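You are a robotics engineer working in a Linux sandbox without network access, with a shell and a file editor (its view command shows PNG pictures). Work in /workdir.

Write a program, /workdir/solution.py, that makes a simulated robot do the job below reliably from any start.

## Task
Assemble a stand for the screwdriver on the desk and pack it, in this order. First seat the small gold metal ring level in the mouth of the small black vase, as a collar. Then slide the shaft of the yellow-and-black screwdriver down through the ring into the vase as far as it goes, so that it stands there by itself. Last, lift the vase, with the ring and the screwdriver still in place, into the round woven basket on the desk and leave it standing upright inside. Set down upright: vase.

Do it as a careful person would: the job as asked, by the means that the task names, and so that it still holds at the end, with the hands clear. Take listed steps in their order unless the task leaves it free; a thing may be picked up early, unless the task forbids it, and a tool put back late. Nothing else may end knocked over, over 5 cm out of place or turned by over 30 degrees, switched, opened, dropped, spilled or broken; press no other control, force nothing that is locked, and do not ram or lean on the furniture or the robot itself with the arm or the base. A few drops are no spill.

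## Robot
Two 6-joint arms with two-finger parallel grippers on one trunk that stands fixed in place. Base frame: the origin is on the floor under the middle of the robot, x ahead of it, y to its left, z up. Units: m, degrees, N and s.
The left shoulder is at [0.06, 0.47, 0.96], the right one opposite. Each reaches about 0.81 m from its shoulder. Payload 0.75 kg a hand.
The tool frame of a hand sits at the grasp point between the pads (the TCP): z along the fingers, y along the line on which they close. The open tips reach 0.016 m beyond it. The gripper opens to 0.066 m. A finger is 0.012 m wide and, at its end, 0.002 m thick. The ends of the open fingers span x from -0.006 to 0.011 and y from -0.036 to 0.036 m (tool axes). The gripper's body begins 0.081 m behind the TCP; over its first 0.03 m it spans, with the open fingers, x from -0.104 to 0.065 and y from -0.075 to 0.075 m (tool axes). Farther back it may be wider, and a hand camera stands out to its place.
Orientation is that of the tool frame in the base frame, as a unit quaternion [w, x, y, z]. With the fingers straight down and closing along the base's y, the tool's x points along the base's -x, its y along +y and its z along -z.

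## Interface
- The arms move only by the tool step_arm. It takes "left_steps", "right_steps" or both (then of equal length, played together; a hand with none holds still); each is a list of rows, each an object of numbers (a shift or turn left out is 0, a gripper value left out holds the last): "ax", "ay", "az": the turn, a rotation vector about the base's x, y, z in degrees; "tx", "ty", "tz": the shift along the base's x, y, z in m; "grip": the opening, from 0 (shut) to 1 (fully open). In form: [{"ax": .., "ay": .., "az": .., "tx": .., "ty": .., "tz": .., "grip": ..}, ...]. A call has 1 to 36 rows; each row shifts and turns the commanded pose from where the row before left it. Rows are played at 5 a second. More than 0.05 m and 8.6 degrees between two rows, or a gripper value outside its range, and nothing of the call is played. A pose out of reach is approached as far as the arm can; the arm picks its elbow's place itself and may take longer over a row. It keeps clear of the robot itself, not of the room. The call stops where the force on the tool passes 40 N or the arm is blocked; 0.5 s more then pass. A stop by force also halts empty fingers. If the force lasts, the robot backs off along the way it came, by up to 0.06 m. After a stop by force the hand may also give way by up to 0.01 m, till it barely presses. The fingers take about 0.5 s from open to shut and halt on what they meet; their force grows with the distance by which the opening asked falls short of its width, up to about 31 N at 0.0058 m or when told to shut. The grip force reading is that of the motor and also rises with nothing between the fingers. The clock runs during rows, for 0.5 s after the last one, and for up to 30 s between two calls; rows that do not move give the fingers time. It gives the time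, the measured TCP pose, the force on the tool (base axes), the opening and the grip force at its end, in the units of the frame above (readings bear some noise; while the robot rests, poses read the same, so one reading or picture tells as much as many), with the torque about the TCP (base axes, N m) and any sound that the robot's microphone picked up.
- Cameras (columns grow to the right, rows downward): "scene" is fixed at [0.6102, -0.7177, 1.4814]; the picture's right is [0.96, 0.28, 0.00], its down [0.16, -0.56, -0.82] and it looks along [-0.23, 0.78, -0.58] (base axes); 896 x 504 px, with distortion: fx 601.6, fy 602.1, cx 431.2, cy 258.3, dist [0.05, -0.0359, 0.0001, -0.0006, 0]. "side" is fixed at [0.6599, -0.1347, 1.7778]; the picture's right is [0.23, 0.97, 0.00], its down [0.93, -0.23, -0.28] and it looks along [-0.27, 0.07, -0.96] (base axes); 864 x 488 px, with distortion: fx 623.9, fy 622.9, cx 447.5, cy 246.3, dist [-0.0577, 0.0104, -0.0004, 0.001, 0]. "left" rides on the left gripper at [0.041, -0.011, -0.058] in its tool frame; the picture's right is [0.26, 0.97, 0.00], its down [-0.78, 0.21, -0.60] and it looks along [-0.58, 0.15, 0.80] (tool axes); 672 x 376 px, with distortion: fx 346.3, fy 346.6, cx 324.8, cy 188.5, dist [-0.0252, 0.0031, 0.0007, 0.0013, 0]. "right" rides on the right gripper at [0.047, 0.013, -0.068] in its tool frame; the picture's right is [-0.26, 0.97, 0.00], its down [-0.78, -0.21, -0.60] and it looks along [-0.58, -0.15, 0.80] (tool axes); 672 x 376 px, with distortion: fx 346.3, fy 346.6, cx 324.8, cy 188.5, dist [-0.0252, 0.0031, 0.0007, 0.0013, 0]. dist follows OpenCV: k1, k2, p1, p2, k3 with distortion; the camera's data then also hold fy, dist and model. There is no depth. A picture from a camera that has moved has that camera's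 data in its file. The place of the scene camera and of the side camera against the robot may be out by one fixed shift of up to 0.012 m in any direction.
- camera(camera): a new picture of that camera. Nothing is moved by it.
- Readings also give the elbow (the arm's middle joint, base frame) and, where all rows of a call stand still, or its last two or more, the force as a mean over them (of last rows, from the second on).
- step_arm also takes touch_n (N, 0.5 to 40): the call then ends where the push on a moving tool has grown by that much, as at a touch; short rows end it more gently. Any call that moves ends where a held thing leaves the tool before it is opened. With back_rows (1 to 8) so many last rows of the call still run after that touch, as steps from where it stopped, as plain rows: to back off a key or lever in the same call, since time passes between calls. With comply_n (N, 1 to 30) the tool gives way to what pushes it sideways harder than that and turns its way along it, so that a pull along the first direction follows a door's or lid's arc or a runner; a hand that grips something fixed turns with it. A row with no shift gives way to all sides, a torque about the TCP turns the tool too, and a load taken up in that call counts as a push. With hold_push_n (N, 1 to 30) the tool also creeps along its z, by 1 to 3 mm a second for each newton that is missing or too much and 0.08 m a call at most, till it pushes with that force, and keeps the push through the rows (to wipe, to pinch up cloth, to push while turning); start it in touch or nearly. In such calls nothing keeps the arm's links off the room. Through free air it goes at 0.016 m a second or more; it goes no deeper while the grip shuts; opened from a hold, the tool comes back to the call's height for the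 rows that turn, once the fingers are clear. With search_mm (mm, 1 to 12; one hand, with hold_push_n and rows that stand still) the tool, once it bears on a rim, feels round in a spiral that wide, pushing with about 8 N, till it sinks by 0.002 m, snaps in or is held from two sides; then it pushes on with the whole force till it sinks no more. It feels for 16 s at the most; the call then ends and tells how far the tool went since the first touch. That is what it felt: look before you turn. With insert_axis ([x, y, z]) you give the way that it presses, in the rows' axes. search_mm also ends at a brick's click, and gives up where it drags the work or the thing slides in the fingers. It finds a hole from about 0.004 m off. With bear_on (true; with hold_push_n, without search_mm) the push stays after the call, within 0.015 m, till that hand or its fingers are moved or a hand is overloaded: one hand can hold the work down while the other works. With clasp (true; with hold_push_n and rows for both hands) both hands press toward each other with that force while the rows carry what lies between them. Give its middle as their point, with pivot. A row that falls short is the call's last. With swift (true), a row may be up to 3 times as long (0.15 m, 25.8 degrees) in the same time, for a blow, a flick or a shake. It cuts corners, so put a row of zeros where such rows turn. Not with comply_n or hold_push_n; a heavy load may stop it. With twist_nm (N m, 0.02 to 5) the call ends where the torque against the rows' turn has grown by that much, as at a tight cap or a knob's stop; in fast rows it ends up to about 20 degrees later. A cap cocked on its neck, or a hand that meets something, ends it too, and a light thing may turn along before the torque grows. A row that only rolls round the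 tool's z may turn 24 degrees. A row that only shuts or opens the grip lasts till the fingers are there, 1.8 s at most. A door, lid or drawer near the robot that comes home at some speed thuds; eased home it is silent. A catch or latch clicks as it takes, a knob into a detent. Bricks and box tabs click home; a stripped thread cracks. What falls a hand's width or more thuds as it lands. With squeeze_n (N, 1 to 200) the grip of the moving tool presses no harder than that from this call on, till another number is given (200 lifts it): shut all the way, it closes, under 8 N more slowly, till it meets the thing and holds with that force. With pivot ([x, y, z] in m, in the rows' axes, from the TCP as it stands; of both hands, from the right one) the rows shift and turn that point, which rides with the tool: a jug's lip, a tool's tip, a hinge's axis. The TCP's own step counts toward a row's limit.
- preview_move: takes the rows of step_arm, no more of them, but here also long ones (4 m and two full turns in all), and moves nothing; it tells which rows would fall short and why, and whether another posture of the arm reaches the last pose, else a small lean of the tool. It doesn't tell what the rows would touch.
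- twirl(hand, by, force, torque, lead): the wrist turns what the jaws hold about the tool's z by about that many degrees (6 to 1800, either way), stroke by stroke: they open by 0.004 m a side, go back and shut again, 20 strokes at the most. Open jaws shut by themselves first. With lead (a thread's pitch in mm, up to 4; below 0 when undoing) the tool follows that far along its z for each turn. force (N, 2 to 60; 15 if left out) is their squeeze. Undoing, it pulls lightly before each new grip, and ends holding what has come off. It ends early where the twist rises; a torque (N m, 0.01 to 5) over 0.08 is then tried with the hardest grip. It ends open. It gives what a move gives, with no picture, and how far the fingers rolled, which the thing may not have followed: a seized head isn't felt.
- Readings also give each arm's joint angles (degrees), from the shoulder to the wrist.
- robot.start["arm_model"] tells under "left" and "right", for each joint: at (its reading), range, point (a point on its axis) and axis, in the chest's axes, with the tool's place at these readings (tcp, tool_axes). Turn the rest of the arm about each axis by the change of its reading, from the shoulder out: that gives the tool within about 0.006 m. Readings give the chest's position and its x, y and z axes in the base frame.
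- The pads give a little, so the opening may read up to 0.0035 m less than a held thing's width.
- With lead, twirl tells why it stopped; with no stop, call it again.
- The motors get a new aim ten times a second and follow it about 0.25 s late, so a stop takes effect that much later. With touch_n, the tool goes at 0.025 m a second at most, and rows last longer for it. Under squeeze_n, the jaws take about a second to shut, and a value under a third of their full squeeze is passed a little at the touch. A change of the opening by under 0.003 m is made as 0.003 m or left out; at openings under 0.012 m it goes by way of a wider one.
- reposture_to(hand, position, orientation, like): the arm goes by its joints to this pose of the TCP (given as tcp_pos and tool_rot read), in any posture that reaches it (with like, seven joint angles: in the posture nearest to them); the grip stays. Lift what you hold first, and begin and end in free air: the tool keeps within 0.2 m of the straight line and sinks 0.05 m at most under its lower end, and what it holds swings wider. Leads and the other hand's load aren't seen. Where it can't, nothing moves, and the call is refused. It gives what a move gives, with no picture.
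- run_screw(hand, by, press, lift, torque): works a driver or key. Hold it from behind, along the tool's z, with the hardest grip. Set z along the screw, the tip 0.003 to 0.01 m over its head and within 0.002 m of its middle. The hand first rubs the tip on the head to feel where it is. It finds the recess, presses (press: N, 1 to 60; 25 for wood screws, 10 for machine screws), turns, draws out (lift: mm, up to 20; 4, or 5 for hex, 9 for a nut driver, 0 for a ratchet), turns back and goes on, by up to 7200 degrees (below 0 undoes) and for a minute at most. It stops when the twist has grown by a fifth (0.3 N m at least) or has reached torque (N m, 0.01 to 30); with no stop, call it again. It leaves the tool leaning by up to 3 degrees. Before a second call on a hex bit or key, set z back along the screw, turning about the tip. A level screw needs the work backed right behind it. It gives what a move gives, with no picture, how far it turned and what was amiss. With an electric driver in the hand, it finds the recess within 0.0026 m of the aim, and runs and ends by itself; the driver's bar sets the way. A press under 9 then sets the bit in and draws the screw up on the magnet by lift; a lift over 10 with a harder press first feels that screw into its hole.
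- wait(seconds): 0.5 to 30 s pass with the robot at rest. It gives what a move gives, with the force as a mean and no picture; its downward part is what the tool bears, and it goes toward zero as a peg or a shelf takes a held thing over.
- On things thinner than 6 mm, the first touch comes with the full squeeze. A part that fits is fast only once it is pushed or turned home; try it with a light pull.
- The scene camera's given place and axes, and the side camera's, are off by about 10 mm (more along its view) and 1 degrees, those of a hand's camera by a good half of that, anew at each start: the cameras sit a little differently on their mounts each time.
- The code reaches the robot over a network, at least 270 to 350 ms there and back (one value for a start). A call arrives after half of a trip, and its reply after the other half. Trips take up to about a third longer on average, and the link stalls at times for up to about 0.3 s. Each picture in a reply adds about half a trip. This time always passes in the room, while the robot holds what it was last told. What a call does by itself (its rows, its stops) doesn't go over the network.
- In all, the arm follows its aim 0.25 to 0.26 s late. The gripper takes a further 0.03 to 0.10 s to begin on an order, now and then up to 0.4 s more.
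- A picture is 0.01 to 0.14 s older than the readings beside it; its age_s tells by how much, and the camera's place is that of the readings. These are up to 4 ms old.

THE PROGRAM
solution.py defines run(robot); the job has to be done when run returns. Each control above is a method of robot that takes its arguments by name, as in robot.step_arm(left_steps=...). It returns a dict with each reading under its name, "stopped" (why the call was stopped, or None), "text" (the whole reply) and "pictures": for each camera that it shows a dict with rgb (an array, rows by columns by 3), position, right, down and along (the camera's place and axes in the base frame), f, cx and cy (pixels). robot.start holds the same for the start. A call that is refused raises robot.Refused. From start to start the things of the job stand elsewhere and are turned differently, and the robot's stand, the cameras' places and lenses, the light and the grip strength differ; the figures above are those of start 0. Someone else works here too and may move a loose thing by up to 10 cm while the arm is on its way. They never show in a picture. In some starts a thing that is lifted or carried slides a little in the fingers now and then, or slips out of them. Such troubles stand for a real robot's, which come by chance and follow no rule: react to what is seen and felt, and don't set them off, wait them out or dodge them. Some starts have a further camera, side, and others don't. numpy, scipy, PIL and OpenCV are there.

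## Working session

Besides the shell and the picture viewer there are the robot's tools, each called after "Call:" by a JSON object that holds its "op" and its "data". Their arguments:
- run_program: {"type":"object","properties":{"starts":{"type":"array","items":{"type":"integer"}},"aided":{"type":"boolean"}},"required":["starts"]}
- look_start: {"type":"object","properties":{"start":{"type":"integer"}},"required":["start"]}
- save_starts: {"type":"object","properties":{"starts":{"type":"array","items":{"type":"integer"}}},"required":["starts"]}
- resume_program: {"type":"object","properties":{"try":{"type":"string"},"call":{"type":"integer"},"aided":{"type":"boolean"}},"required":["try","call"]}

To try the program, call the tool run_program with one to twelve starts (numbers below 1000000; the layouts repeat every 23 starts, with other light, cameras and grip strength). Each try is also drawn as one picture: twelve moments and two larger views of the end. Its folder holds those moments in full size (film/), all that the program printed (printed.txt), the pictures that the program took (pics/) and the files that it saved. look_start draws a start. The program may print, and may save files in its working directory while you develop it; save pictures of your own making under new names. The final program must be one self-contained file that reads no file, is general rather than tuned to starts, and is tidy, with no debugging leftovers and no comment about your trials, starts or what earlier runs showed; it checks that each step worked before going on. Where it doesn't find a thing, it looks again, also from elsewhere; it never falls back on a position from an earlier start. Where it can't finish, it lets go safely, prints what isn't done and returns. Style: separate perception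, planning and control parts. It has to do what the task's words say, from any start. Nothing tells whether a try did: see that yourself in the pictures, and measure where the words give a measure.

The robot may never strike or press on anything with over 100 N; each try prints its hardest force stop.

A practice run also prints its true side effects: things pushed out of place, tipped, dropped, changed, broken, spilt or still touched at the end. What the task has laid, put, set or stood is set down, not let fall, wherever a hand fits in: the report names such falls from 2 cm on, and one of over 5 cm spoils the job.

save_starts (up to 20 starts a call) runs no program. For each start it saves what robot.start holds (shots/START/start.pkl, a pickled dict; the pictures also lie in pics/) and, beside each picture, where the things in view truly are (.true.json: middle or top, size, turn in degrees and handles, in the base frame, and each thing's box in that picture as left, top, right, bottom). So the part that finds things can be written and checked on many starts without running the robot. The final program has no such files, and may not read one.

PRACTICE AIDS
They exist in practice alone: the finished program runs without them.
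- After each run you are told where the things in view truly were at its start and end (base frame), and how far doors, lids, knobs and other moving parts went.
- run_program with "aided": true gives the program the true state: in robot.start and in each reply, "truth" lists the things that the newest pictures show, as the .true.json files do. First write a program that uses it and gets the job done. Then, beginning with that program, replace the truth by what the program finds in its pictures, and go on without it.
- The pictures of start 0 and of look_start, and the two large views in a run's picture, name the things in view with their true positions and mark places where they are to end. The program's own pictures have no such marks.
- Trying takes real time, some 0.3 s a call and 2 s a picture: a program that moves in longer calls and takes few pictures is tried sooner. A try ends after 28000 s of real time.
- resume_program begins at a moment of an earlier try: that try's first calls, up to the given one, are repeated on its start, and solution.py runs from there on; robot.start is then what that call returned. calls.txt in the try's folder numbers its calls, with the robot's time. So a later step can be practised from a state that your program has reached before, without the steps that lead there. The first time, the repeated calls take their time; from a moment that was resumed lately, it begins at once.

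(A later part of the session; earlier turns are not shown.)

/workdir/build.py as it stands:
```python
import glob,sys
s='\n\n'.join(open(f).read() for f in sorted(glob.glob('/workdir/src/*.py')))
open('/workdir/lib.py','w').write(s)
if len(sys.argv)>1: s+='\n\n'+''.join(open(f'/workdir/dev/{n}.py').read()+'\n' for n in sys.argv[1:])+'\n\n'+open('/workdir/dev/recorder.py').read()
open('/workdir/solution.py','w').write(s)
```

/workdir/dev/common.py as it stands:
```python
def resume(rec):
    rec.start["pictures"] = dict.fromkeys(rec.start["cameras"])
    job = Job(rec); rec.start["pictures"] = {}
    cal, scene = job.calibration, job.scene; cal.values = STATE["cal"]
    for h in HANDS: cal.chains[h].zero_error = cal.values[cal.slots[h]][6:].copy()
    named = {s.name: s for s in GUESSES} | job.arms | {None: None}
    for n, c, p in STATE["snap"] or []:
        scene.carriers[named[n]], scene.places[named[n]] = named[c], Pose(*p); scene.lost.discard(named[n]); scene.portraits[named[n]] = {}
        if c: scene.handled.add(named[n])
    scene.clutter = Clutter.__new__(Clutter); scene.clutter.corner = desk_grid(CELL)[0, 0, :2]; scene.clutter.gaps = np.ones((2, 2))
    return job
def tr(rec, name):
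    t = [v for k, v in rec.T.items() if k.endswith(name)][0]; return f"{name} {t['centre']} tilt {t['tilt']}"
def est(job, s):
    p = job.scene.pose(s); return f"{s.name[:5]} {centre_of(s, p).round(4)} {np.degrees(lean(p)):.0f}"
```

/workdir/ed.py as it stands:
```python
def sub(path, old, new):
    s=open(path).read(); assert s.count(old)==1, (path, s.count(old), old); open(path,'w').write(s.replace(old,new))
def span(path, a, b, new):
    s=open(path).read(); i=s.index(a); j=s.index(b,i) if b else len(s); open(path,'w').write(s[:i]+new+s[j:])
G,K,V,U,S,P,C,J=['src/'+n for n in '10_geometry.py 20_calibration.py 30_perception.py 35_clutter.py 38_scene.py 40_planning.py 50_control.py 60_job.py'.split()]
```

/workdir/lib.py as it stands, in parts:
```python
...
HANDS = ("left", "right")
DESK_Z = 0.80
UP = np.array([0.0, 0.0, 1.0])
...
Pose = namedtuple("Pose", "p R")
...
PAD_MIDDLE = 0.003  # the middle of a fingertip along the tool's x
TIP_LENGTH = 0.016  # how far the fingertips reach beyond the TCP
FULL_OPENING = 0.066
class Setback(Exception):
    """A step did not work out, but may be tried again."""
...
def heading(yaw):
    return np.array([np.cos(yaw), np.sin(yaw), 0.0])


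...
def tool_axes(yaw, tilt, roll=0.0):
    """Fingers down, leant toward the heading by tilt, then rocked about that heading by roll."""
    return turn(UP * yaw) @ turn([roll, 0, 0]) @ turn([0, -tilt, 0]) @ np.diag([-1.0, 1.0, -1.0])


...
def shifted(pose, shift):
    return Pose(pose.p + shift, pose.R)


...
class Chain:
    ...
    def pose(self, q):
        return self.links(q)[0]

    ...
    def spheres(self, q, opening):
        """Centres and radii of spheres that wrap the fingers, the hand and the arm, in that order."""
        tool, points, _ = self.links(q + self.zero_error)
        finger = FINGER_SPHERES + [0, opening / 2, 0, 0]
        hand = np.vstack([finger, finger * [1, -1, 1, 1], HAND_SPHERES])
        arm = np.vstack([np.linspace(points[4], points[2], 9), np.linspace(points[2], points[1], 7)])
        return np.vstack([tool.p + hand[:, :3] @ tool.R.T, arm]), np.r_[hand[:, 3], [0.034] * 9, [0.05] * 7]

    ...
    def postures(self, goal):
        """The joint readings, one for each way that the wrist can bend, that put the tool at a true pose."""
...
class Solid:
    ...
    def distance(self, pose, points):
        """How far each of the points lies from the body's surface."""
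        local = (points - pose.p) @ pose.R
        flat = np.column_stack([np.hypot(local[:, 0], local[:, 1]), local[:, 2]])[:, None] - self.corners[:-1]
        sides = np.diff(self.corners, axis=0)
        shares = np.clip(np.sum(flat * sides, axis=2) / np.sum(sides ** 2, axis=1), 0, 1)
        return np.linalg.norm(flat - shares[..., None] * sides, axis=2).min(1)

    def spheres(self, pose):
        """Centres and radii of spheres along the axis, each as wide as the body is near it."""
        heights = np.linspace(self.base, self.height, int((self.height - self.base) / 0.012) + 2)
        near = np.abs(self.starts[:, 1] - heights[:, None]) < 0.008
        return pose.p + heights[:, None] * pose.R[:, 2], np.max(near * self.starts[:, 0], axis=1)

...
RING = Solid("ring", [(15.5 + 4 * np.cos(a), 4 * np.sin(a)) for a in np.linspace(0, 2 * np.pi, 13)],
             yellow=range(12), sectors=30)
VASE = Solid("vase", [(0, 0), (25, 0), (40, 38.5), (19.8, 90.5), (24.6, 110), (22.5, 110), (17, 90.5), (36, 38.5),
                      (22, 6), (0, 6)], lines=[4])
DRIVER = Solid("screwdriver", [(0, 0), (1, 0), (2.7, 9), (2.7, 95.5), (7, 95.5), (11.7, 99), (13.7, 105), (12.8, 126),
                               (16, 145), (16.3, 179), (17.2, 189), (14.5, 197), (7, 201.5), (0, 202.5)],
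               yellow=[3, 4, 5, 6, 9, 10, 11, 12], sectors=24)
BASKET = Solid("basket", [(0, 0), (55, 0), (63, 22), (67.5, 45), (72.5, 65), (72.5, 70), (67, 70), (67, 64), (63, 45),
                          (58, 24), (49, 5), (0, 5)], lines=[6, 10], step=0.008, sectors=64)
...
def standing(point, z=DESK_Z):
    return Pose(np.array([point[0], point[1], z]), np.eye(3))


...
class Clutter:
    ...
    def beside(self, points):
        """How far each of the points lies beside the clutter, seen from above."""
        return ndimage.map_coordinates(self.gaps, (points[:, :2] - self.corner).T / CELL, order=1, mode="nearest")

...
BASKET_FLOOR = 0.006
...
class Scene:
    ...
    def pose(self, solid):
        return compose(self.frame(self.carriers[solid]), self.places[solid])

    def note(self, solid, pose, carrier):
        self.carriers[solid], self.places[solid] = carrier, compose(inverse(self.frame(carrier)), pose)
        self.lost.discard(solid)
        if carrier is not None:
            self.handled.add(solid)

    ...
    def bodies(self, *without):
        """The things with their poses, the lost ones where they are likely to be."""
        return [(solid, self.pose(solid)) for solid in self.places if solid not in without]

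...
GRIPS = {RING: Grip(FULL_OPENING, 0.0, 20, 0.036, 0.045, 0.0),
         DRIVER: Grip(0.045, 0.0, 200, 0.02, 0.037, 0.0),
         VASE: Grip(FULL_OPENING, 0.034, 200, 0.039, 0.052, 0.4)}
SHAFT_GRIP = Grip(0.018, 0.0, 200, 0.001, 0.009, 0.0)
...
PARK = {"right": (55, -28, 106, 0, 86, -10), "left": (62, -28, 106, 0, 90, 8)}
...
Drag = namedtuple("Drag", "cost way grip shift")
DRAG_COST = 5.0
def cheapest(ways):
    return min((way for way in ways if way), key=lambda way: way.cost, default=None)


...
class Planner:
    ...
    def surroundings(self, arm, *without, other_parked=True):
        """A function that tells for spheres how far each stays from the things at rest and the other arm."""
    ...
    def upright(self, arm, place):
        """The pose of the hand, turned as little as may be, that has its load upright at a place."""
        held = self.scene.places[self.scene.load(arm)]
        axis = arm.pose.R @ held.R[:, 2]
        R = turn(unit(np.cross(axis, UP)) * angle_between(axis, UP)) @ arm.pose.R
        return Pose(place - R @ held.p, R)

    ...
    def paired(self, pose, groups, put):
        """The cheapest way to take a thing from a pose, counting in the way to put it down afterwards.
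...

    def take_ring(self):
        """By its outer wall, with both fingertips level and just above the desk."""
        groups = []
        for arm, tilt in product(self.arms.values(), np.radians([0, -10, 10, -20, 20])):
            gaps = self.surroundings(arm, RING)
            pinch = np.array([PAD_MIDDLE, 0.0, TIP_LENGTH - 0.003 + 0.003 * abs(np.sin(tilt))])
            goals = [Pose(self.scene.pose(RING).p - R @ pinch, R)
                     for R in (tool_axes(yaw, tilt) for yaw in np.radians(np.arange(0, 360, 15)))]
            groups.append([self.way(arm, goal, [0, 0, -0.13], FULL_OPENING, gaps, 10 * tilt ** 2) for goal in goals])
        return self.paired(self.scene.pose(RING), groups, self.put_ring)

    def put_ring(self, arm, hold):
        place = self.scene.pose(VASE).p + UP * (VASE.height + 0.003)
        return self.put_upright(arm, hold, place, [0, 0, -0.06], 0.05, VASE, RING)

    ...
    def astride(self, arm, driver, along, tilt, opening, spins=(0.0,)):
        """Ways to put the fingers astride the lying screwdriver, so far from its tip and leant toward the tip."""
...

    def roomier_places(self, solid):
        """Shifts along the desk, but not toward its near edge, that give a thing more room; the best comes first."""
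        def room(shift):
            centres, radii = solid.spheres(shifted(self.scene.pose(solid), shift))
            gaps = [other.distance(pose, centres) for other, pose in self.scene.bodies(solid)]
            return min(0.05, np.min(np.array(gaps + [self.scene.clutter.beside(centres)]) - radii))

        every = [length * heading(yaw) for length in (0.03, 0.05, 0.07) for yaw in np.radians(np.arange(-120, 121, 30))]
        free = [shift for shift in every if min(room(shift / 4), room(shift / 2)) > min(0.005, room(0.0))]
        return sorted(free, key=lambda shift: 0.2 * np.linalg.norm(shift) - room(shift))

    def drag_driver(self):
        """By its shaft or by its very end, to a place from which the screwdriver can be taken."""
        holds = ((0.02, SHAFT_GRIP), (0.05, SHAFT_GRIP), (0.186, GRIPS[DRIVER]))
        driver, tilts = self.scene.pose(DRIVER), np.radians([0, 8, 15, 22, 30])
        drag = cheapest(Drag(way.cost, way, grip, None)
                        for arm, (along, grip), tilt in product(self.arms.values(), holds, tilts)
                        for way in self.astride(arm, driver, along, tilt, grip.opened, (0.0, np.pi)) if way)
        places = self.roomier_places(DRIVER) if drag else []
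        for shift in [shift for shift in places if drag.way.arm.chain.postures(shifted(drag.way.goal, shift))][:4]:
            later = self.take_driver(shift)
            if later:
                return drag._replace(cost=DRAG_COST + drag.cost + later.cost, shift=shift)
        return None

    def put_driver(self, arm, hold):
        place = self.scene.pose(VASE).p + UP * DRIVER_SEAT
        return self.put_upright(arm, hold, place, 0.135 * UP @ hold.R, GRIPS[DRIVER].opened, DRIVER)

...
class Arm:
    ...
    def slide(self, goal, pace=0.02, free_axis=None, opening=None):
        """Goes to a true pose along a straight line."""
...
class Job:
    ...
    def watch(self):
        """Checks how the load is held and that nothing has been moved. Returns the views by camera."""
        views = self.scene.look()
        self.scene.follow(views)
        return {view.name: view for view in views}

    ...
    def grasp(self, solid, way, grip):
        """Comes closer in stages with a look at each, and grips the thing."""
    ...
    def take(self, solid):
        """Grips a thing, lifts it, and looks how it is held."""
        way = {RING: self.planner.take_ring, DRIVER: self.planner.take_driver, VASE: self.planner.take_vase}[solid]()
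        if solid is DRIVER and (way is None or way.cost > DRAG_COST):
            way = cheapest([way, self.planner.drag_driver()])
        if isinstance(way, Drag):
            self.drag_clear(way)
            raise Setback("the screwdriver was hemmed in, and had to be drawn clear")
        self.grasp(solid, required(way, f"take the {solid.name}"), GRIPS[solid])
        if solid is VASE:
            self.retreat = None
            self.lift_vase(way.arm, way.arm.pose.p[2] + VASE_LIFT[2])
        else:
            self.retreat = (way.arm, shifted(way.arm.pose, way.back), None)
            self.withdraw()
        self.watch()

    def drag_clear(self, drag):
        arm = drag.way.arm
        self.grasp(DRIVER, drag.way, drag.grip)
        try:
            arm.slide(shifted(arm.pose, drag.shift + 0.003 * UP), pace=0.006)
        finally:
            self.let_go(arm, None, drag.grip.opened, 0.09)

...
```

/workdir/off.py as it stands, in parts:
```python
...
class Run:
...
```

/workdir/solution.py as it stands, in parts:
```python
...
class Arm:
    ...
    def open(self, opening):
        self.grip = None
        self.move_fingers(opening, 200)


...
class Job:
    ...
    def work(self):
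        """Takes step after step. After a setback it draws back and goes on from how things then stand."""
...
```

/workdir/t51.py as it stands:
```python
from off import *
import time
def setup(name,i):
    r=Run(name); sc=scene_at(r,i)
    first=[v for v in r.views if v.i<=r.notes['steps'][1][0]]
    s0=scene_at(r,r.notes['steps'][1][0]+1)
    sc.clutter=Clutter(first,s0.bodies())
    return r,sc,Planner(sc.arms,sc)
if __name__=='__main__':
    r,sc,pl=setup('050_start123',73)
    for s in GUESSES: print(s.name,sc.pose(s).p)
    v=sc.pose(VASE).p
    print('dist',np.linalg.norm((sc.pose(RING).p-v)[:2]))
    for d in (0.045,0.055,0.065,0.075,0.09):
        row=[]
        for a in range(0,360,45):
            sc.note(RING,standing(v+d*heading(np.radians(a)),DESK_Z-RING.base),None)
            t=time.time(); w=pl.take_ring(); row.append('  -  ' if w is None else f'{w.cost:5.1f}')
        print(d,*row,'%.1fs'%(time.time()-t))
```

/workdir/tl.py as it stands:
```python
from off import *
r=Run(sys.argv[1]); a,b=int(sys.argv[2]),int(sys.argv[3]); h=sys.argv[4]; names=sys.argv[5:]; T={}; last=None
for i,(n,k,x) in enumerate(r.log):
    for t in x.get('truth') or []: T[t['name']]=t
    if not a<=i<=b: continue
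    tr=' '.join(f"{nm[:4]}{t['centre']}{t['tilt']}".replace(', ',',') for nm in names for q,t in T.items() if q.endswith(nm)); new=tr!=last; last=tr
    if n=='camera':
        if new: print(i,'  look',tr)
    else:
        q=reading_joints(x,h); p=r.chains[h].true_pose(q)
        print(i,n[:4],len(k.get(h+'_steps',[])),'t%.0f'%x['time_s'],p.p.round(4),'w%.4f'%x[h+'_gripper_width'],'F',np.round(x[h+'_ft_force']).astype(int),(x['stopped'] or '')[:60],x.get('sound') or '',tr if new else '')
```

```bash
cd /workdir && cp -r src v/src_a && python3 - <<'E'
from ed import *
span(P,'    def take_ring(self):','    def put_ring(','''    def around(self, arm, ring, tilt, opening):
        """Ways to put the fingers at the lying ring's outer wall, with both tips level and just above the desk."""
        gaps, ways = self.surroundings(arm, RING), []
        pinch = np.array([PAD_MIDDLE, 0.0, TIP_LENGTH - 0.003 + 0.003 * abs(np.sin(tilt))])
        for yaw in np.radians(np.arange(0, 360, 15)):
            R = tool_axes(yaw, tilt)
            ways.append(self.way(arm, Pose(ring.p - R @ pinch, R), [0, 0, -0.13], opening, gaps, 10 * tilt ** 2))
        return ways

    def take_ring(self, shift=0.0):
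        """With a shift: once it has been dragged."""
        ring = shifted(self.scene.pose(RING), shift)
        holds = product(self.arms.values(), np.radians([0, -10, 10, -20, 20]))
        return self.paired(ring, [self.around(arm, ring, tilt, FULL_OPENING) for arm, tilt in holds], self.put_ring)

    def drag_ring(self):
        """With a hand that may lean too far, or stand too far off, to bring the ring to the vase."""
        grip, tilts = GRIPS[RING]._replace(opened=0.054), np.radians(np.arange(-40, 41, 10))
        holds = [(way, grip) for arm, tilt in product(self.arms.values(), tilts)
                 for way in self.around(arm, self.scene.pose(RING), tilt, grip.opened)]
        return self.drag(RING, holds, self.take_ring)

''')
span(P,'    def roomier_places(','    def put_driver(','''    def drag_driver(self):
        """By its shaft or by its very end."""
        spots = ((0.02, SHAFT_GRIP), (0.05, SHAFT_GRIP), (0.186, GRIPS[DRIVER]))
        driver, tilts = self.scene.pose(DRIVER), np.radians([0, 8, 15, 22, 30])
        holds = [(way, grip) for arm, (along, grip), tilt in product(self.arms.values(), spots, tilts)
                 for way in self.astride(arm, driver, along, tilt, grip.opened, (0.0, np.pi))]
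        return self.drag(DRIVER, holds, self.take_driver)

''')
sub(P,'    def around(self','''    def roomier_places(self, solid):
        """Shifts along the desk, but not toward its near edge, that give a thing more room; the best comes first."""
        def room(shift):
            centres, radii = solid.spheres(shifted(self.scene.pose(solid), shift))
            gaps = [other.distance(pose, centres) for other, pose in self.scene.bodies(solid)]
            return min(0.05, np.min(np.array(gaps + [self.scene.clutter.beside(centres)]) - radii))

        every = [length * heading(yaw) for length in (0.03, 0.05, 0.07) for yaw in np.radians(np.arange(-120, 121, 30))]
        free = [shift for shift in every if min(room(shift / 4), room(shift / 2)) > min(0.005, room(0.0))]
        return sorted(free, key=lambda shift: 0.2 * np.linalg.norm(shift) - room(shift))

    def drag(self, solid, holds, take):
        """Draws a thing, by the best of some pairs of a way and a grip, to a place from which it can be taken."""
        drag = cheapest(Drag(way.cost, way, grip, None) for way, grip in holds if way)
        places = self.roomier_places(solid) if drag else []
        for shift in [shift for shift in places if drag.way.arm.chain.postures(shifted(drag.way.goal, shift))][:4]:
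            later = take(shift)
            if later:
                return drag._replace(cost=DRAG_COST + drag.cost + later.cost, shift=shift)
        return None

    def around(self''')
span(J,'        way = {RING: self.planner.take_ring','        self.grasp(solid, required','''        way = {RING: self.planner.take_ring, DRIVER: self.planner.take_driver, VASE: self.planner.take_vase}[solid]()
        if solid is not VASE and (way is None or way.cost > DRAG_COST):
            way = cheapest([way, self.planner.drag_ring() if solid is RING else self.planner.drag_driver()])
        if isinstance(way, Drag):
            self.drag_clear(solid, way)
            raise Setback(f"the {solid.name} was hemmed in, and had to be drawn clear")
''')
sub(J,'''    def drag_clear(self, drag):
        arm = drag.way.arm
        self.grasp(DRIVER, drag.way, drag.grip)''','''    def drag_clear(self, solid, drag):
        arm = drag.way.arm
        self.grasp(solid, drag.way, drag.grip)''')
E
python3 build.py; cat > t52.py <<'E'
from t51 import *
def one(name):
    r=Run(name); r,sc,pl=setup(name,r.notes['steps'][1][0]+1)
    for h in HANDS: sc.arms[h].joints=np.radians(PARK[h])
    v=sc.pose(VASE).p; out=[f'{name} vase {v[:2].round(2)} normal {pl.take_ring().cost:.1f}']
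    for d in (0.047,0.06,0.08,0.11):
        row=[]
        for a in range(0,360,30):
            p=standing(v+d*heading(np.radians(a)),DESK_Z-RING.base)
            if sc.clutter.beside(p.p[None])[0]<0.012 or p.p[0]<v[0]-.07: row.append('     x     '); continue
            sc.note(RING,p,None)
            w=pl.take_ring(); s='  - ' if w is None else f'{w.cost:4.1f}'
            if w is None or w.cost>DRAG_COST:
                g=pl.drag_ring(); s+='/  -   ' if g is None else f'/{g.cost:4.1f}{g.way.arm.hand[0]} '
            else: s+=' '*7
            row.append(s)
        out.append(f'{d:5} '+''.join(row))
    return '\n'.join(out)
if __name__=='__main__':
    from multiprocessing import Pool
    for x in Pool(2).map(one,sys.argv[1:]): print(x)
E
time python3 t52.py 050_start123 048_start116 048_start111 048_start112 048_start113 048_start114
```

```text
050_start123 vase [0.38 0.13] normal 0.3
0.047  8.3/16.8l  5.9/16.3l  5.6/15.7l  5.6/16.1l  4.5        2.1        1.6        1.6        1.7        7.4/ 6.7r   - /10.6r   - /  -   
 0.06  6.1/15.0l  5.8/16.8l  5.2/14.6l  5.4/16.0l  3.9        1.3        1.3        1.4        1.4        1.9        8.9/ 9.5r  9.1/19.3l 
 0.08      x      7.3/16.9l  5.6/12.5l  4.0        3.4        0.9            x      0.7        0.7        1.0        3.8        4.6       
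 0.11      x          x      3.3            x      1.4            x          x          x      0.0        0.1        1.2            x     
048_start116 vase [0.37 0.18] normal 0.0
0.047  5.9/12.4l  5.9/16.4l  9.9/19.7l      x          x     14.5/20.3l  3.5        1.7        1.7        1.8        9.4/14.9l 14.0/19.9l 
 0.06  6.1/16.2l  5.9/14.5l  6.0/14.8l      x          x      5.2/11.1l  1.5        1.4        1.4        1.5        3.8        6.5/11.6l 
 0.08      x      7.3/16.9l  5.1/12.5l  4.3            x      2.2            x      0.7        0.7        0.7        1.5        4.4       
 0.11      x          x      3.5            x      3.6            x          x          x      0.0        0.0        0.5            x     
048_start111 vase [0.32 0.18] normal 2.0
0.047  6.7/13.7l  7.2/19.7l 14.8/23.8l      x          x          x     14.0/14.7l  4.0        3.7        3.7        7.4/13.1r  7.3/13.8l 
 0.06  7.8/19.8l  7.4/19.8l 10.5/19.5l      x          x          x      4.3        3.4        3.4        3.5        5.4/11.0l  7.4/13.6l 
 0.08      x      8.8/18.1l  8.7/18.5l      x          x          x          x      2.7        2.7        2.6        3.0        6.3/12.0l 
 0.11      x          x      5.7/18.0l      x          x          x          x          x      2.0        2.0        2.3            x     
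048_start112 vase [0.38 0.09] normal 0.8
0.047   - /  -    5.7/15.4l 13.5/20.4l      x      7.7/  -    5.2/10.8l  1.8        1.6        2.2        3.3        6.6/10.3r   - /  -   
 0.06  9.7/21.5l  5.9/15.1l  6.4/15.4l      x          x      2.3        1.4        1.4        1.5        3.2        4.9       21.9/20.4r 
 0.08 17.5/24.3l  6.9/15.7l  5.5/14.1l      x      3.8        1.0            x      0.7        1.0        2.4        2.5       18.0/16.5r 
 0.11      x          x      3.0            x      1.4            x          x          x      0.1        0.3        2.0            x     
048_start113 vase [0.37 0.08] normal 0.7
0.047   - /  -    5.7/14.9l  5.0        5.6/14.5l  4.1        2.1        1.6        1.7        1.6        1.7        4.8         - /19.8r 
 0.06  9.3/33.2l  5.8/15.0l  4.5        5.3/14.7l  3.8        1.3        1.4        1.4        1.4        1.4        3.5       15.0/19.4r 
 0.08 17.1/23.2l  6.1/14.5l  4.5        4.0        3.1        0.9            x      0.8        1.0        1.4        1.7       17.3/17.3r 
 0.11      x          x      2.4            x      1.4            x          x          x      0.1        0.3        1.4            x     
048_start114 vase [0.32 0.18] normal 2.0
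0.047  6.7/13.6l  6.7/16.3l 14.9/24.1l      x          x     15.8/22.7l  4.7        3.7        3.7        3.7        6.1/12.2r  7.2/13.2l 
 0.06  6.5/16.8l  6.5/16.0l 10.6/17.1l      x          x      6.1/13.3l  3.4        3.4        3.4        3.5        4.5        6.6/12.6l 
 0.08  8.0/16.8l  5.1/14.1l  7.6/17.2l      x          x      3.4            x      2.7        2.7        2.6        2.9        5.3/11.0l 
 0.11      x          x      4.5            x          x          x          x          x      2.0        2.0        2.0            x     
real	4m20.564s
user	8m6.863s
sys	0m3.029s
```

```bash
cd /workdir && cat > mkstate.py <<'E'
import pickle,sys,base64,zlib
from t51 import *
n=int(sys.argv[2]); r,sc,pl=setup(sys.argv[1],n); log,notes=r.log,r.notes
s=log[0][2]; start={k:s[k] for k in ('arm_model','chest position')}; start['pictures']={}; start['cameras']=s.get('cameras') or list(s['pictures'])
st=dict(start=start,cal=notes['cal'],snap=notes.get('snap',{}).get(n),gaps=np.clip(np.rint(sc.clutter.gaps*1000),-120,120).astype(np.int8))
open('/workdir/dev/state.py','w').write('import pickle as _p, base64 as _b, zlib as _z\nSTATE = _p.loads(_z.decompress(_b.b64decode(%r)))\n'%base64.b64encode(zlib.compress(pickle.dumps(st))))
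E
sed -i 's/scene.clutter.gaps = np.ones((2, 2))/scene.clutter.gaps = STATE["gaps"] \/ 1000.0/' dev/common.py
cat > dev/rg.py <<'E'
def main(rec):
    import builtins
    job = resume(rec)
    job.scene.lost.add(RING); job.scene.handled.add(RING)
    def pr(s): builtins.print(len(rec.log) - 1, s, tr(rec, "ring"), tr(rec, "vase"))
    globals()["print"] = pr
    job.work()
    builtins.print("stops", [(i, x["stopped"][30:60]) for i, (n, k, x) in enumerate(rec.log) if x.get("stopped")])
E
python3 mkstate.py 050_start123 69; python3 build.py state common rg; ls -la solution.py; sed -n 64,73p runs/050_start123/calls.txt
```

```text
-rw-r--r-- 1 agent agent 134858 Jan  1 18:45 solution.py
64 132.4 s camera
65 137.1 s step_arm
66 138.1 s reposture_to
67 139.8 s step_arm
68 142.1 s step_arm
69 144.5 s step_arm
70 144.8 s camera
71 145.3 s camera
72 145.8 s camera
73 146.3 s camera
```

Call:
{"op": "resume_program", "data": {"try": "050_start123", "call": 69, "aided": true}}

```text
start 123: the program ran to its end; ended at 413 s after 208 calls; force stops 0; side effects: none; picture: runs/051_start123/film.png
truly, at the start (base frame, m): throwing ring middle [0.4, 0.01, 0.805], turned 0.0 degrees; clay vase middle [0.37, 0.13, 0.855], turned 0.0 degrees; cross screwdriver middle [0.53, -0.07, 0.815], turned 0.0 degrees; coiled basket middle [0.478, -0.183, 0.835], turned 7.0 degrees; clay hen middle [0.38, 0.29, 0.848], turned -90.0 degrees; display turntable switch middle [0.486, 0.11, 0.846], turned to -0.0 degrees (shut 0.0, open 36.0); voice fader middle [0.402, -0.32, 0.85], slid to 0.0 (shut 0.0, open 0.064); display turntable plate middle [0.61, 0.18, 0.841], turned to 0.0 degrees (shut 0.0, open 360.0); display turntable middle [0.59, 0.18, 0.817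], turned -90.0 degrees; keys fader middle [0.402, -0.376, 0.85], slid to 0.0 (shut 0.0, open 0.064); voice bass knob middle [0.51, -0.32, 0.85], turned to 130.0 degrees (shut 0.0, open 260.0); tape fader middle [0.402, -0.432, 0.85], slid to 0.0 (shut 0.0, open 0.064); keys bass knob middle [0.51, -0.376, 0.85], turned to 130.0 degrees (shut 0.0, open 260.0); voice treble knob middle [0.562, -0.32, 0.85], turned to 130.0 degrees (shut 0.0, open 260.0)
truly, at the end (base frame, m): throwing ring middle [0.48, -0.186, 0.913], turned -103.0 degrees; clay vase middle [0.48, -0.186, 0.86], turned -31.0 degrees; cross screwdriver middle [0.477, -0.186, 0.914], turned 173.0 degrees; coiled basket middle [0.478, -0.183, 0.835], turned 7.0 degrees; voice fader middle [0.402, -0.32, 0.85], slid to 0.0 (shut 0.0, open 0.064); clay hen middle [0.38, 0.29, 0.848], turned -90.0 degrees; keys fader middle [0.402, -0.376, 0.85], slid to 0.0 (shut 0.0, open 0.064); tape fader middle [0.402, -0.432, 0.85], slid to 0.0 (shut 0.0, open 0.064); main fader middle [0.402, -0.488, 0.85], slid to 0.0 (shut 0.0, open 0.064); voice bass knob middle [0.51, -0.32, 0.85], turned to 130.0 degrees (shut 0.0, open 260.0); keys bass knob middle [0.51, -0.376, 0.85], turned to 130.0 degrees (shut 0.0, open 260.0); display turntable switch middle [0.486, 0.11, 0.846], turned to -0.0 degrees (shut 0.0, open 36.0)
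truly, parts that move: display turntable switch turns from 0 (shut) to 36 (open) degrees: -0 at the start, -0 to -0 on the way, -0 at the end; voice fader slides from 0 (shut) to 64 (open) mm: 0 at the start, 0 to 0 on the way, 0 at the end; display turntable plate turns from 0 (shut) to 360 (open) degrees: 0 at the start, 0 to 0 on the way, 0 at the end; keys fader slides from 0 (shut) to 64 (open) mm: 0 at the start, 0 to 0 on the way, 0 at the end; voice bass knob turns from 0 (shut) to 260 (open) degrees: 130 at the start, 130 to 130 on the way, 130 at the end; tape fader slides from 0 (shut) to 64 (open) mm: 0 at the start, 0 to 0 on the way, 0 at the end; keys bass knob turns from 0 (shut) to 260 (open) degrees: 130 at the start, 130 to 130 on the way, 130 at the end; voice treble knob turns from 0 (shut) to 260 (open) degrees: 130 at the start, 130 to 130 on the way, 130 at the end
26 Setback: the ring was hemmed in, and had to be drawn clear. ring [0.382, 0.03, 0.808] tilt 180 vase [0.37, 0.131, 0.855] tilt 0
208 Done: the vase stands in the basket, with the ring and the screwdriver in place. ring [0.48, -0.186, 0.913] tilt 179 vase [0.48, -0.186, 0.86] tilt 0
stops []
```

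```bash
cd /workdir; sed -n 180,250p runs/049_start128/calls.txt | awk '{printf "%s:%s:%s ", $1,$2,substr($4,1,4)}'; echo; python3 tl.py 050_start128 241 266 right vase basket
```

```text
180:272.9:came 181:273.4:came 182:277.3:step 183:278.9:step 184:280.5:step 185:282.1:step 186:283.8:step 187:285.5:step 188:287.1:step 189:288.7:step 190:290.3:step 191:291.6:step 192:291.9:came 193:292.4:came 194:292.8:came 195:293.3:came 196:297.1:step 197:298.6:step 198:298.9:came 199:299.5:came 200:299.9:came 201:300.4:came 202:303.8:step 203:305.1:step 204:306.7:step 205:308.0:step 206:309.1:repo 207:310.8:step 208:311.8:step 209:313.1:step 210:313.4:came 211:313.9:came 212:314.4:came 213:314.8:came 214:319.0:step 215:320.6:step 216:321.0:came 217:321.5:came 218:322.0:came 219:322.5:came 220:325.9:step 221:327.4:step 222:329.1:step 223:330.3:step 224:331.4:repo 225:333.1:step 226:334.1:step 227:335.3:step 228:335.6:came 229:336.1:came 230:336.6:came 231:337.1:came 232:341.2:step 233:342.6:step 234:343.0:came 235:343.5:came 236:344.0:came 237:344.5:came 238:347.8:step 239:349.0:step 240:350.6:step 241:351.8:step 242:353.7:step 243:354.9:step 244:356.6:step 245:358.4:step 246:360.2:step 247:361.8:step 248:363.4:step 249:365.1:step 250:366.7:step 
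241   look vase[0.369,0.129,0.942]1 bask[0.541,-0.181,0.835]0
242 step 4 t351 [0.3897 0.1048 0.981 ] w0.0432 F [13 24 -5]   vase[0.385,0.099,0.942]1 bask[0.541,-0.181,0.835]0
243 step 4 t353 [0.4108 0.0702 0.9831] w0.0432 F [12 18 -9]   vase[0.405,0.065,0.944]1 bask[0.541,-0.181,0.835]0
244 step 4 t355 [0.4298 0.0347 0.9836] w0.0432 F [13 17 -7]   vase[0.424,0.03,0.945]1 bask[0.541,-0.181,0.835]0
245 step 4 t356 [0.4486 0.001  0.9838] w0.0432 F [14 18 -7]   vase[0.443,-0.004,0.945]1 bask[0.541,-0.181,0.835]0
246 step 4 t358 [ 0.4681 -0.033   0.9857] w0.0432 F [15 17 -6]   vase[0.463,-0.038,0.947]1 bask[0.541,-0.181,0.835]0
247 step 4 t360 [ 0.4874 -0.0672  0.9872] w0.0432 F [14 12 -9]   vase[0.482,-0.072,0.948]1 bask[0.541,-0.181,0.835]0
248 step 4 t361 [ 0.5064 -0.1025  0.9859] w0.0429 F [17 14 -6]   vase[0.499,-0.108,0.947]5 bask[0.541,-0.181,0.835]0
249 step 4 t363 [ 0.5256 -0.1362  0.9886] w0.0426 F [14 11 -9]   vase[0.517,-0.143,0.949]6 bask[0.541,-0.181,0.835]0
250 step 4 t365 [ 0.5452 -0.1712  0.9884] w0.0426 F [16 10 -8]   vase[0.536,-0.177,0.949]6 bask[0.541,-0.181,0.835]0
251 step 2 t366 [ 0.5475 -0.1756  0.988 ] w0.0426 F [14  9 -7]   vase[0.538,-0.181,0.949]6 bask[0.541,-0.181,0.835]0
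256 step 4 t372 [ 0.5468 -0.178   0.9396] w0.0426 F [1 2 4]   vase[0.54,-0.182,0.9]3 bask[0.541,-0.181,0.835]0
257 step 3 t374 [ 0.5469 -0.1799  0.9196] w0.0426 F [2 1 4]   vase[0.541,-0.184,0.88]1 bask[0.541,-0.181,0.835]0
258   look vase[0.541,-0.184,0.879]1 bask[0.541,-0.181,0.835]0
262 step 2 t379 [ 0.5459 -0.1794  0.9079] w0.0426 F [2 2 5]   vase[0.54,-0.184,0.868]1 bask[0.541,-0.181,0.835]0
263 step 4 t381 [ 0.5472 -0.1805  0.9005] w0.0426 F [3 2 6]   vase[0.542,-0.184,0.86]0 bask[0.541,-0.181,0.835]0
264 step 2 t382 [ 0.5473 -0.1812  0.8998] w0.0426 F [2 1 6]   vase[0.542,-0.185,0.86]0 bask[0.541,-0.181,0.835]0
265 step 2 t383 [ 0.5485 -0.1817  0.9013] w0.0653 F [2 1 7]   
266 step 7 t386 [ 0.4755 -0.2211  0.9367] w0.0653 F [12  8 -9]   
```

```bash
cd /workdir && cat > dev/peek.py <<'E'
def main(rec):
    s = rec.robot.start
    print({k: s[k] for k in s if k.startswith("right") and "elbow" not in k})
    rec.camera(camera="scene")
    print([(k[-6:], t["centre"], t["tilt"]) for k, t in rec.T.items() if k.endswith(("vase", "basket"))])
E
python3 build.py peek
```

```text
(no output)
```

Call:
{"op": "resume_program", "data": {"try": "049_start128", "call": 202, "aided": true}}

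```text
start 128: the program ran to its end; ended at 305 s after 1 calls; force stops 0; side effects: clay vase is still touched; picture: runs/052_start128/film.png
truly, at the start (base frame, m): throwing ring middle [0.4, 0.01, 0.805], turned 0.0 degrees; clay vase middle [0.37, 0.13, 0.855], turned 0.0 degrees; cross screwdriver middle [0.53, -0.07, 0.815], turned 0.0 degrees; coiled basket middle [0.541, -0.181, 0.835], turned 179.0 degrees; display turntable switch middle [0.486, 0.11, 0.846], turned to -0.0 degrees (shut 0.0, open 36.0); clay hen middle [0.38, 0.29, 0.848], turned -90.0 degrees; voice fader middle [0.402, -0.32, 0.85], slid to 0.0 (shut 0.0, open 0.064); keys fader middle [0.402, -0.376, 0.85], slid to 0.0 (shut 0.0, open 0.064); voice bass knob middle [0.51, -0.32, 0.85], turned to 130.0 degrees (shut 0.0, open 260.0); display turntable middle [0.59, 0.18, 0.817], turned -90.0 degrees; display turntable plate middle [0.61, 0.18, 0.841], turned to 0.0 degrees (shut 0.0, open 360.0)
truly, at the end (base frame, m): throwing ring middle [0.544, -0.181, 0.915], turned -34.0 degrees; clay vase middle [0.539, -0.176, 0.863], turned -34.0 degrees; cross screwdriver middle [0.543, -0.185, 0.916], turned 165.0 degrees; coiled basket middle [0.541, -0.181, 0.835], turned 179.0 degrees; voice treble knob middle [0.562, -0.32, 0.85], turned to 130.0 degrees (shut 0.0, open 260.0); voice bass knob middle [0.51, -0.32, 0.85], turned to 130.0 degrees (shut 0.0, open 260.0); voice gain knob middle [0.614, -0.32, 0.85], turned to 0.0 degrees (shut 0.0, open 260.0); keys treble knob middle [0.562, -0.376, 0.85], turned to 130.0 degrees (shut 0.0, open 260.0); keys bass knob middle [0.51, -0.376, 0.85], turned to 130.0 degrees (shut 0.0, open 260.0); voice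 fader middle [0.402, -0.32, 0.85], slid to 0.0 (shut 0.0, open 0.064); keys gain knob middle [0.614, -0.376, 0.85], turned to 0.0 degrees (shut 0.0, open 260.0); video camera middle [0.79, -0.148, 0.884], turned 0.0 degrees; keys fader middle [0.402, -0.376, 0.85], slid to 0.0 (shut 0.0, open 0.064); film button middle [0.802, -0.14, 0.962], slid to -0.0 (shut 0.0, open 0.003); tape treble knob middle [0.562, -0.432, 0.85], turned to 130.0 degrees (shut 0.0, open 260.0); tape bass knob middle [0.51, -0.432, 0.85], turned to 130.0 degrees (shut 0.0, open 260.0)
truly, parts that move: display turntable switch turns from 0 (shut) to 36 (open) degrees: -0 at the start, -0 to -0 on the way, -0 at the end; voice fader slides from 0 (shut) to 64 (open) mm: 0 at the start, 0 to 0 on the way, 0 at the end; keys fader slides from 0 (shut) to 64 (open) mm: 0 at the start, 0 to 0 on the way, 0 at the end; voice bass knob turns from 0 (shut) to 260 (open) degrees: 130 at the start, 130 to 130 on the way, 130 at the end; display turntable plate turns from 0 (shut) to 360 (open) degrees: 0 at the start, 0 to 0 on the way, 0 at the end; tape fader slides from 0 (shut) to 64 (open) mm: 0 at the start, 0 to 0 on the way, 0 at the end; main fader slides from 0 (shut) to 64 (open) mm: 0 at the start, 0 to 0 on the way, 0 at the end; keys bass knob turns from 0 (shut) to 260 (open) degrees: 130 at the start, 130 to 130 on the way, 130 at the end
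{'right_tcp_pos': [0.5443, -0.1621, 0.9177], 'right_tool_rot': [0.459, -0.272, 0.838, 0.118], 'right_ft_force': [-10.9, -7.3, 9.9], 'right_torque': [-0.41, 0.23, 0.05], 'right_gripper_width': 0.0446, 'right_grasp_force': 32.7, 'right_joint angles': [32.4, 22.9, 0.0, 105.3, -0.1, -4.7, -3.5], "right joints allow a turn about the tool's z of": [190.0, -180.0]}
[('y vase', [0.539, -0.176, 0.863], 7), ('basket', [0.541, -0.181, 0.835], 0)]
```

Call:
{"op": "resume_program", "data": {"try": "049_start128", "call": 203, "aided": true}}

```text
start 128: the program ran to its end; ended at 306 s after 1 calls; force stops 0; side effects: clay vase is still touched; picture: runs/053_start128/film.png
truly, at the start (base frame, m): throwing ring middle [0.4, 0.01, 0.805], turned 0.0 degrees; clay vase middle [0.37, 0.13, 0.855], turned 0.0 degrees; cross screwdriver middle [0.53, -0.07, 0.815], turned 0.0 degrees; coiled basket middle [0.541, -0.181, 0.835], turned 179.0 degrees; display turntable switch middle [0.486, 0.11, 0.846], turned to -0.0 degrees (shut 0.0, open 36.0); clay hen middle [0.38, 0.29, 0.848], turned -90.0 degrees; voice fader middle [0.402, -0.32, 0.85], slid to 0.0 (shut 0.0, open 0.064); keys fader middle [0.402, -0.376, 0.85], slid to 0.0 (shut 0.0, open 0.064); voice bass knob middle [0.51, -0.32, 0.85], turned to 130.0 degrees (shut 0.0, open 260.0); display turntable middle [0.59, 0.18, 0.817], turned -90.0 degrees; display turntable plate middle [0.61, 0.18, 0.841], turned to 0.0 degrees (shut 0.0, open 360.0)
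truly, at the end (base frame, m): throwing ring middle [0.544, -0.181, 0.915], turned -34.0 degrees; clay vase middle [0.539, -0.176, 0.863], turned -34.0 degrees; cross screwdriver middle [0.543, -0.185, 0.916], turned 163.0 degrees; coiled basket middle [0.541, -0.181, 0.835], turned 179.0 degrees; voice treble knob middle [0.562, -0.32, 0.85], turned to 130.0 degrees (shut 0.0, open 260.0); voice bass knob middle [0.51, -0.32, 0.85], turned to 130.0 degrees (shut 0.0, open 260.0); voice gain knob middle [0.614, -0.32, 0.85], turned to 0.0 degrees (shut 0.0, open 260.0); keys treble knob middle [0.562, -0.376, 0.85], turned to 130.0 degrees (shut 0.0, open 260.0); keys bass knob middle [0.51, -0.376, 0.85], turned to 130.0 degrees (shut 0.0, open 260.0); voice fader middle [0.402, -0.32, 0.85], slid to 0.0 (shut 0.0, open 0.064); keys gain knob middle [0.614, -0.376, 0.85], turned to 0.0 degrees (shut 0.0, open 260.0); video camera middle [0.79, -0.148, 0.884], turned 0.0 degrees; keys fader middle [0.402, -0.376, 0.85], slid to 0.0 (shut 0.0, open 0.064); film button middle [0.802, -0.14, 0.962], slid to -0.0 (shut 0.0, open 0.003); tape treble knob middle [0.562, -0.432, 0.85], turned to 130.0 degrees (shut 0.0, open 260.0); tape bass knob middle [0.51, -0.432, 0.85], turned to 130.0 degrees (shut 0.0, open 260.0)
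truly, parts that move: display turntable switch turns from 0 (shut) to 36 (open) degrees: -0 at the start, -0 to -0 on the way, -0 at the end; voice fader slides from 0 (shut) to 64 (open) mm: 0 at the start, 0 to 0 on the way, 0 at the end; keys fader slides from 0 (shut) to 64 (open) mm: 0 at the start, 0 to 0 on the way, 0 at the end; voice bass knob turns from 0 (shut) to 260 (open) degrees: 130 at the start, 130 to 130 on the way, 130 at the end; display turntable plate turns from 0 (shut) to 360 (open) degrees: 0 at the start, 0 to 0 on the way, 0 at the end; voice treble knob turns from 0 (shut) to 260 (open) degrees: 130 at the start, 130 to 130 on the way, 130 at the end; voice gain knob turns from 0 (shut) to 260 (open) degrees: 0 at the start, 0 to 0 on the way, 0 at the end; keys treble knob turns from 0 (shut) to 260 (open) degrees: 130 at the start, 130 to 130 on the way, 130 at the end
{'right_tcp_pos': [0.5447, -0.1627, 0.9176], 'right_tool_rot': [0.458, -0.275, 0.837, 0.118], 'right_ft_force': [1.7, 3.7, 18.0], 'right_torque': [-0.18, -0.01, -0.03], 'right_gripper_width': 0.0446, 'right_grasp_force': 32.7, 'right_joint angles': [32.3, 22.9, 0.0, 105.3, -2.9, -4.6, -1.1], "right joints allow a turn about the tool's z of": [190.0, -190.0]}
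[('y vase', [0.539, -0.176, 0.863], 8), ('basket', [0.541, -0.181, 0.835], 0)]
```

Call:
{"op": "resume_program", "data": {"try": "049_start128", "call": 205, "aided": true}}

```text
start 128: the program ran to its end; ended at 309 s after 1 calls; force stops 0; side effects: clay vase is still touched; picture: runs/054_start128/film.png
truly, at the start (base frame, m): throwing ring middle [0.4, 0.01, 0.805], turned 0.0 degrees; clay vase middle [0.37, 0.13, 0.855], turned 0.0 degrees; cross screwdriver middle [0.53, -0.07, 0.815], turned 0.0 degrees; coiled basket middle [0.541, -0.181, 0.835], turned 179.0 degrees; display turntable switch middle [0.486, 0.11, 0.846], turned to -0.0 degrees (shut 0.0, open 36.0); clay hen middle [0.38, 0.29, 0.848], turned -90.0 degrees; voice fader middle [0.402, -0.32, 0.85], slid to 0.0 (shut 0.0, open 0.064); keys fader middle [0.402, -0.376, 0.85], slid to 0.0 (shut 0.0, open 0.064); voice bass knob middle [0.51, -0.32, 0.85], turned to 130.0 degrees (shut 0.0, open 260.0); display turntable middle [0.59, 0.18, 0.817], turned -90.0 degrees; display turntable plate middle [0.61, 0.18, 0.841], turned to 0.0 degrees (shut 0.0, open 360.0)
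truly, at the end (base frame, m): throwing ring middle [0.532, -0.191, 0.96], turned -35.0 degrees; clay vase middle [0.528, -0.185, 0.908], turned -35.0 degrees; cross screwdriver middle [0.531, -0.195, 0.961], turned 150.0 degrees; coiled basket middle [0.541, -0.181, 0.835], turned 179.0 degrees; voice treble knob middle [0.562, -0.32, 0.85], turned to 130.0 degrees (shut 0.0, open 260.0); voice bass knob middle [0.51, -0.32, 0.85], turned to 130.0 degrees (shut 0.0, open 260.0); voice gain knob middle [0.614, -0.32, 0.85], turned to 0.0 degrees (shut 0.0, open 260.0); keys treble knob middle [0.562, -0.376, 0.85], turned to 130.0 degrees (shut 0.0, open 260.0); voice fader middle [0.402, -0.32, 0.85], slid to 0.0 (shut 0.0, open 0.064); keys bass knob middle [0.51, -0.376, 0.85], turned to 130.0 degrees (shut 0.0, open 260.0); keys gain knob middle [0.614, -0.376, 0.85], turned to 0.0 degrees (shut 0.0, open 260.0); video camera middle [0.79, -0.148, 0.884], turned 0.0 degrees; keys fader middle [0.402, -0.376, 0.85], slid to 0.0 (shut 0.0, open 0.064); film button middle [0.802, -0.14, 0.962], slid to -0.0 (shut 0.0, open 0.003); tape treble knob middle [0.562, -0.432, 0.85], turned to 130.0 degrees (shut 0.0, open 260.0); tape bass knob middle [0.51, -0.432, 0.85], turned to 130.0 degrees (shut 0.0, open 260.0)
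truly, parts that move: display turntable switch turns from 0 (shut) to 36 (open) degrees: -0 at the start, -0 to -0 on the way, -0 at the end; voice fader slides from 0 (shut) to 64 (open) mm: 0 at the start, 0 to 0 on the way, 0 at the end; keys fader slides from 0 (shut) to 64 (open) mm: 0 at the start, 0 to 0 on the way, 0 at the end; voice bass knob turns from 0 (shut) to 260 (open) degrees: 130 at the start, 130 to 130 on the way, 130 at the end; display turntable plate turns from 0 (shut) to 360 (open) degrees: 0 at the start, 0 to 0 on the way, 0 at the end; voice treble knob turns from 0 (shut) to 260 (open) degrees: 130 at the start, 130 to 130 on the way, 130 at the end; voice gain knob turns from 0 (shut) to 260 (open) degrees: 0 at the start, 0 to 0 on the way, 0 at the end; keys treble knob turns from 0 (shut) to 260 (open) degrees: 130 at the start, 130 to 130 on the way, 130 at the end
{'right_tcp_pos': [0.5347, -0.1753, 0.9621], 'right_tool_rot': [0.424, -0.273, 0.857, 0.105], 'right_ft_force': [-0.5, 1.2, -14.8], 'right_torque': [0.1, -0.38, 0.04], 'right_gripper_width': 0.0446, 'right_grasp_force': 32.7, 'right_joint angles': [32.0, 16.0, 0.0, 103.2, -2.4, 9.0, -1.2], "right joints allow a turn about the tool's z of": [180.0, -180.0]}
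[('y vase', [0.528, -0.185, 0.908], 8), ('basket', [0.541, -0.181, 0.835], 0)]
```

```bash
cd /workdir && cat > dev/pk.py <<'E'
def main(rec):
    job = resume(rec); job.ring_is_level = True; arm = job.arms["right"]
    def say(tag):
        rec.camera(camera="scene")
        print(tag, len(rec.log), arm.pose.p, np.degrees(arm.joints).round(0), arm.opening, est(job, VASE), "|", tr(rec, "vase"), "basket", job.scene.pose(BASKET).p, job.link.reading["right_ft_force"])
    arm.grip = GRIPS[VASE]
    say("start"); job.watch(); say("watched")
    spot = UP * BASKET_FLOOR
    aim = lambda h: job.planner.upright(arm, job.scene.pose(BASKET).p + spot + UP * h)
    print("aim", aim(0.02).p); arm.slide(aim(0.02), pace=0.015, free_axis=UP); say("low"); job.watch(); say("watched")
    print("aim", aim(0.008).p); arm.slide(aim(0.008), free_axis=UP); say("8mm")
E
python3 mkstate.py 050_start128 251; python3 build.py state common pk; python3 tl.py 050_start128 228 240 right vase; python3 - <<'E'
from off import *
r=Run('050_start128'); print(r.log[263][2]['right_joint angles'], r.log[263][2]['right_tcp_pos'], np.degrees(r.chains['right'].zero_error))
E
```

```text
228   look vase[0.37,0.13,0.855]0
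232 step 3 t338 [0.3766 0.1312 0.8938] w0.0660 F [ -9 -20   4]   
233 step 2 t339 [0.3742 0.1346 0.8943] w0.0660 F [ -8 -18   3]   
234 step 2 t340 [0.3749 0.1358 0.8957] w0.0432 F [-4 -8  6]   vase[0.369,0.13,0.856]0
235 step 4 t342 [0.3715 0.1344 0.9157] w0.0432 F [  0  -1 -14]   vase[0.366,0.128,0.876]1
236 step 4 t344 [0.3738 0.1338 0.9544] w0.0432 F [ -1   0 -13]   vase[0.368,0.128,0.915]1
237 step 4 t345 [0.375  0.1337 0.9799] w0.0432 F [  0   0 -13]   vase[0.369,0.128,0.94]1
238   look vase[0.369,0.128,0.941]1
239   look vase[0.369,0.129,0.941]1
240   look vase[0.369,0.129,0.942]1
[32.4, 25.9, 0.0, 112.2, -2.8, -22.9, 0.0] [0.5354, -0.1639, 0.8955] [-1.4686 -0.2945  0.1713  4.2394 -1.0414 -0.2658]
```

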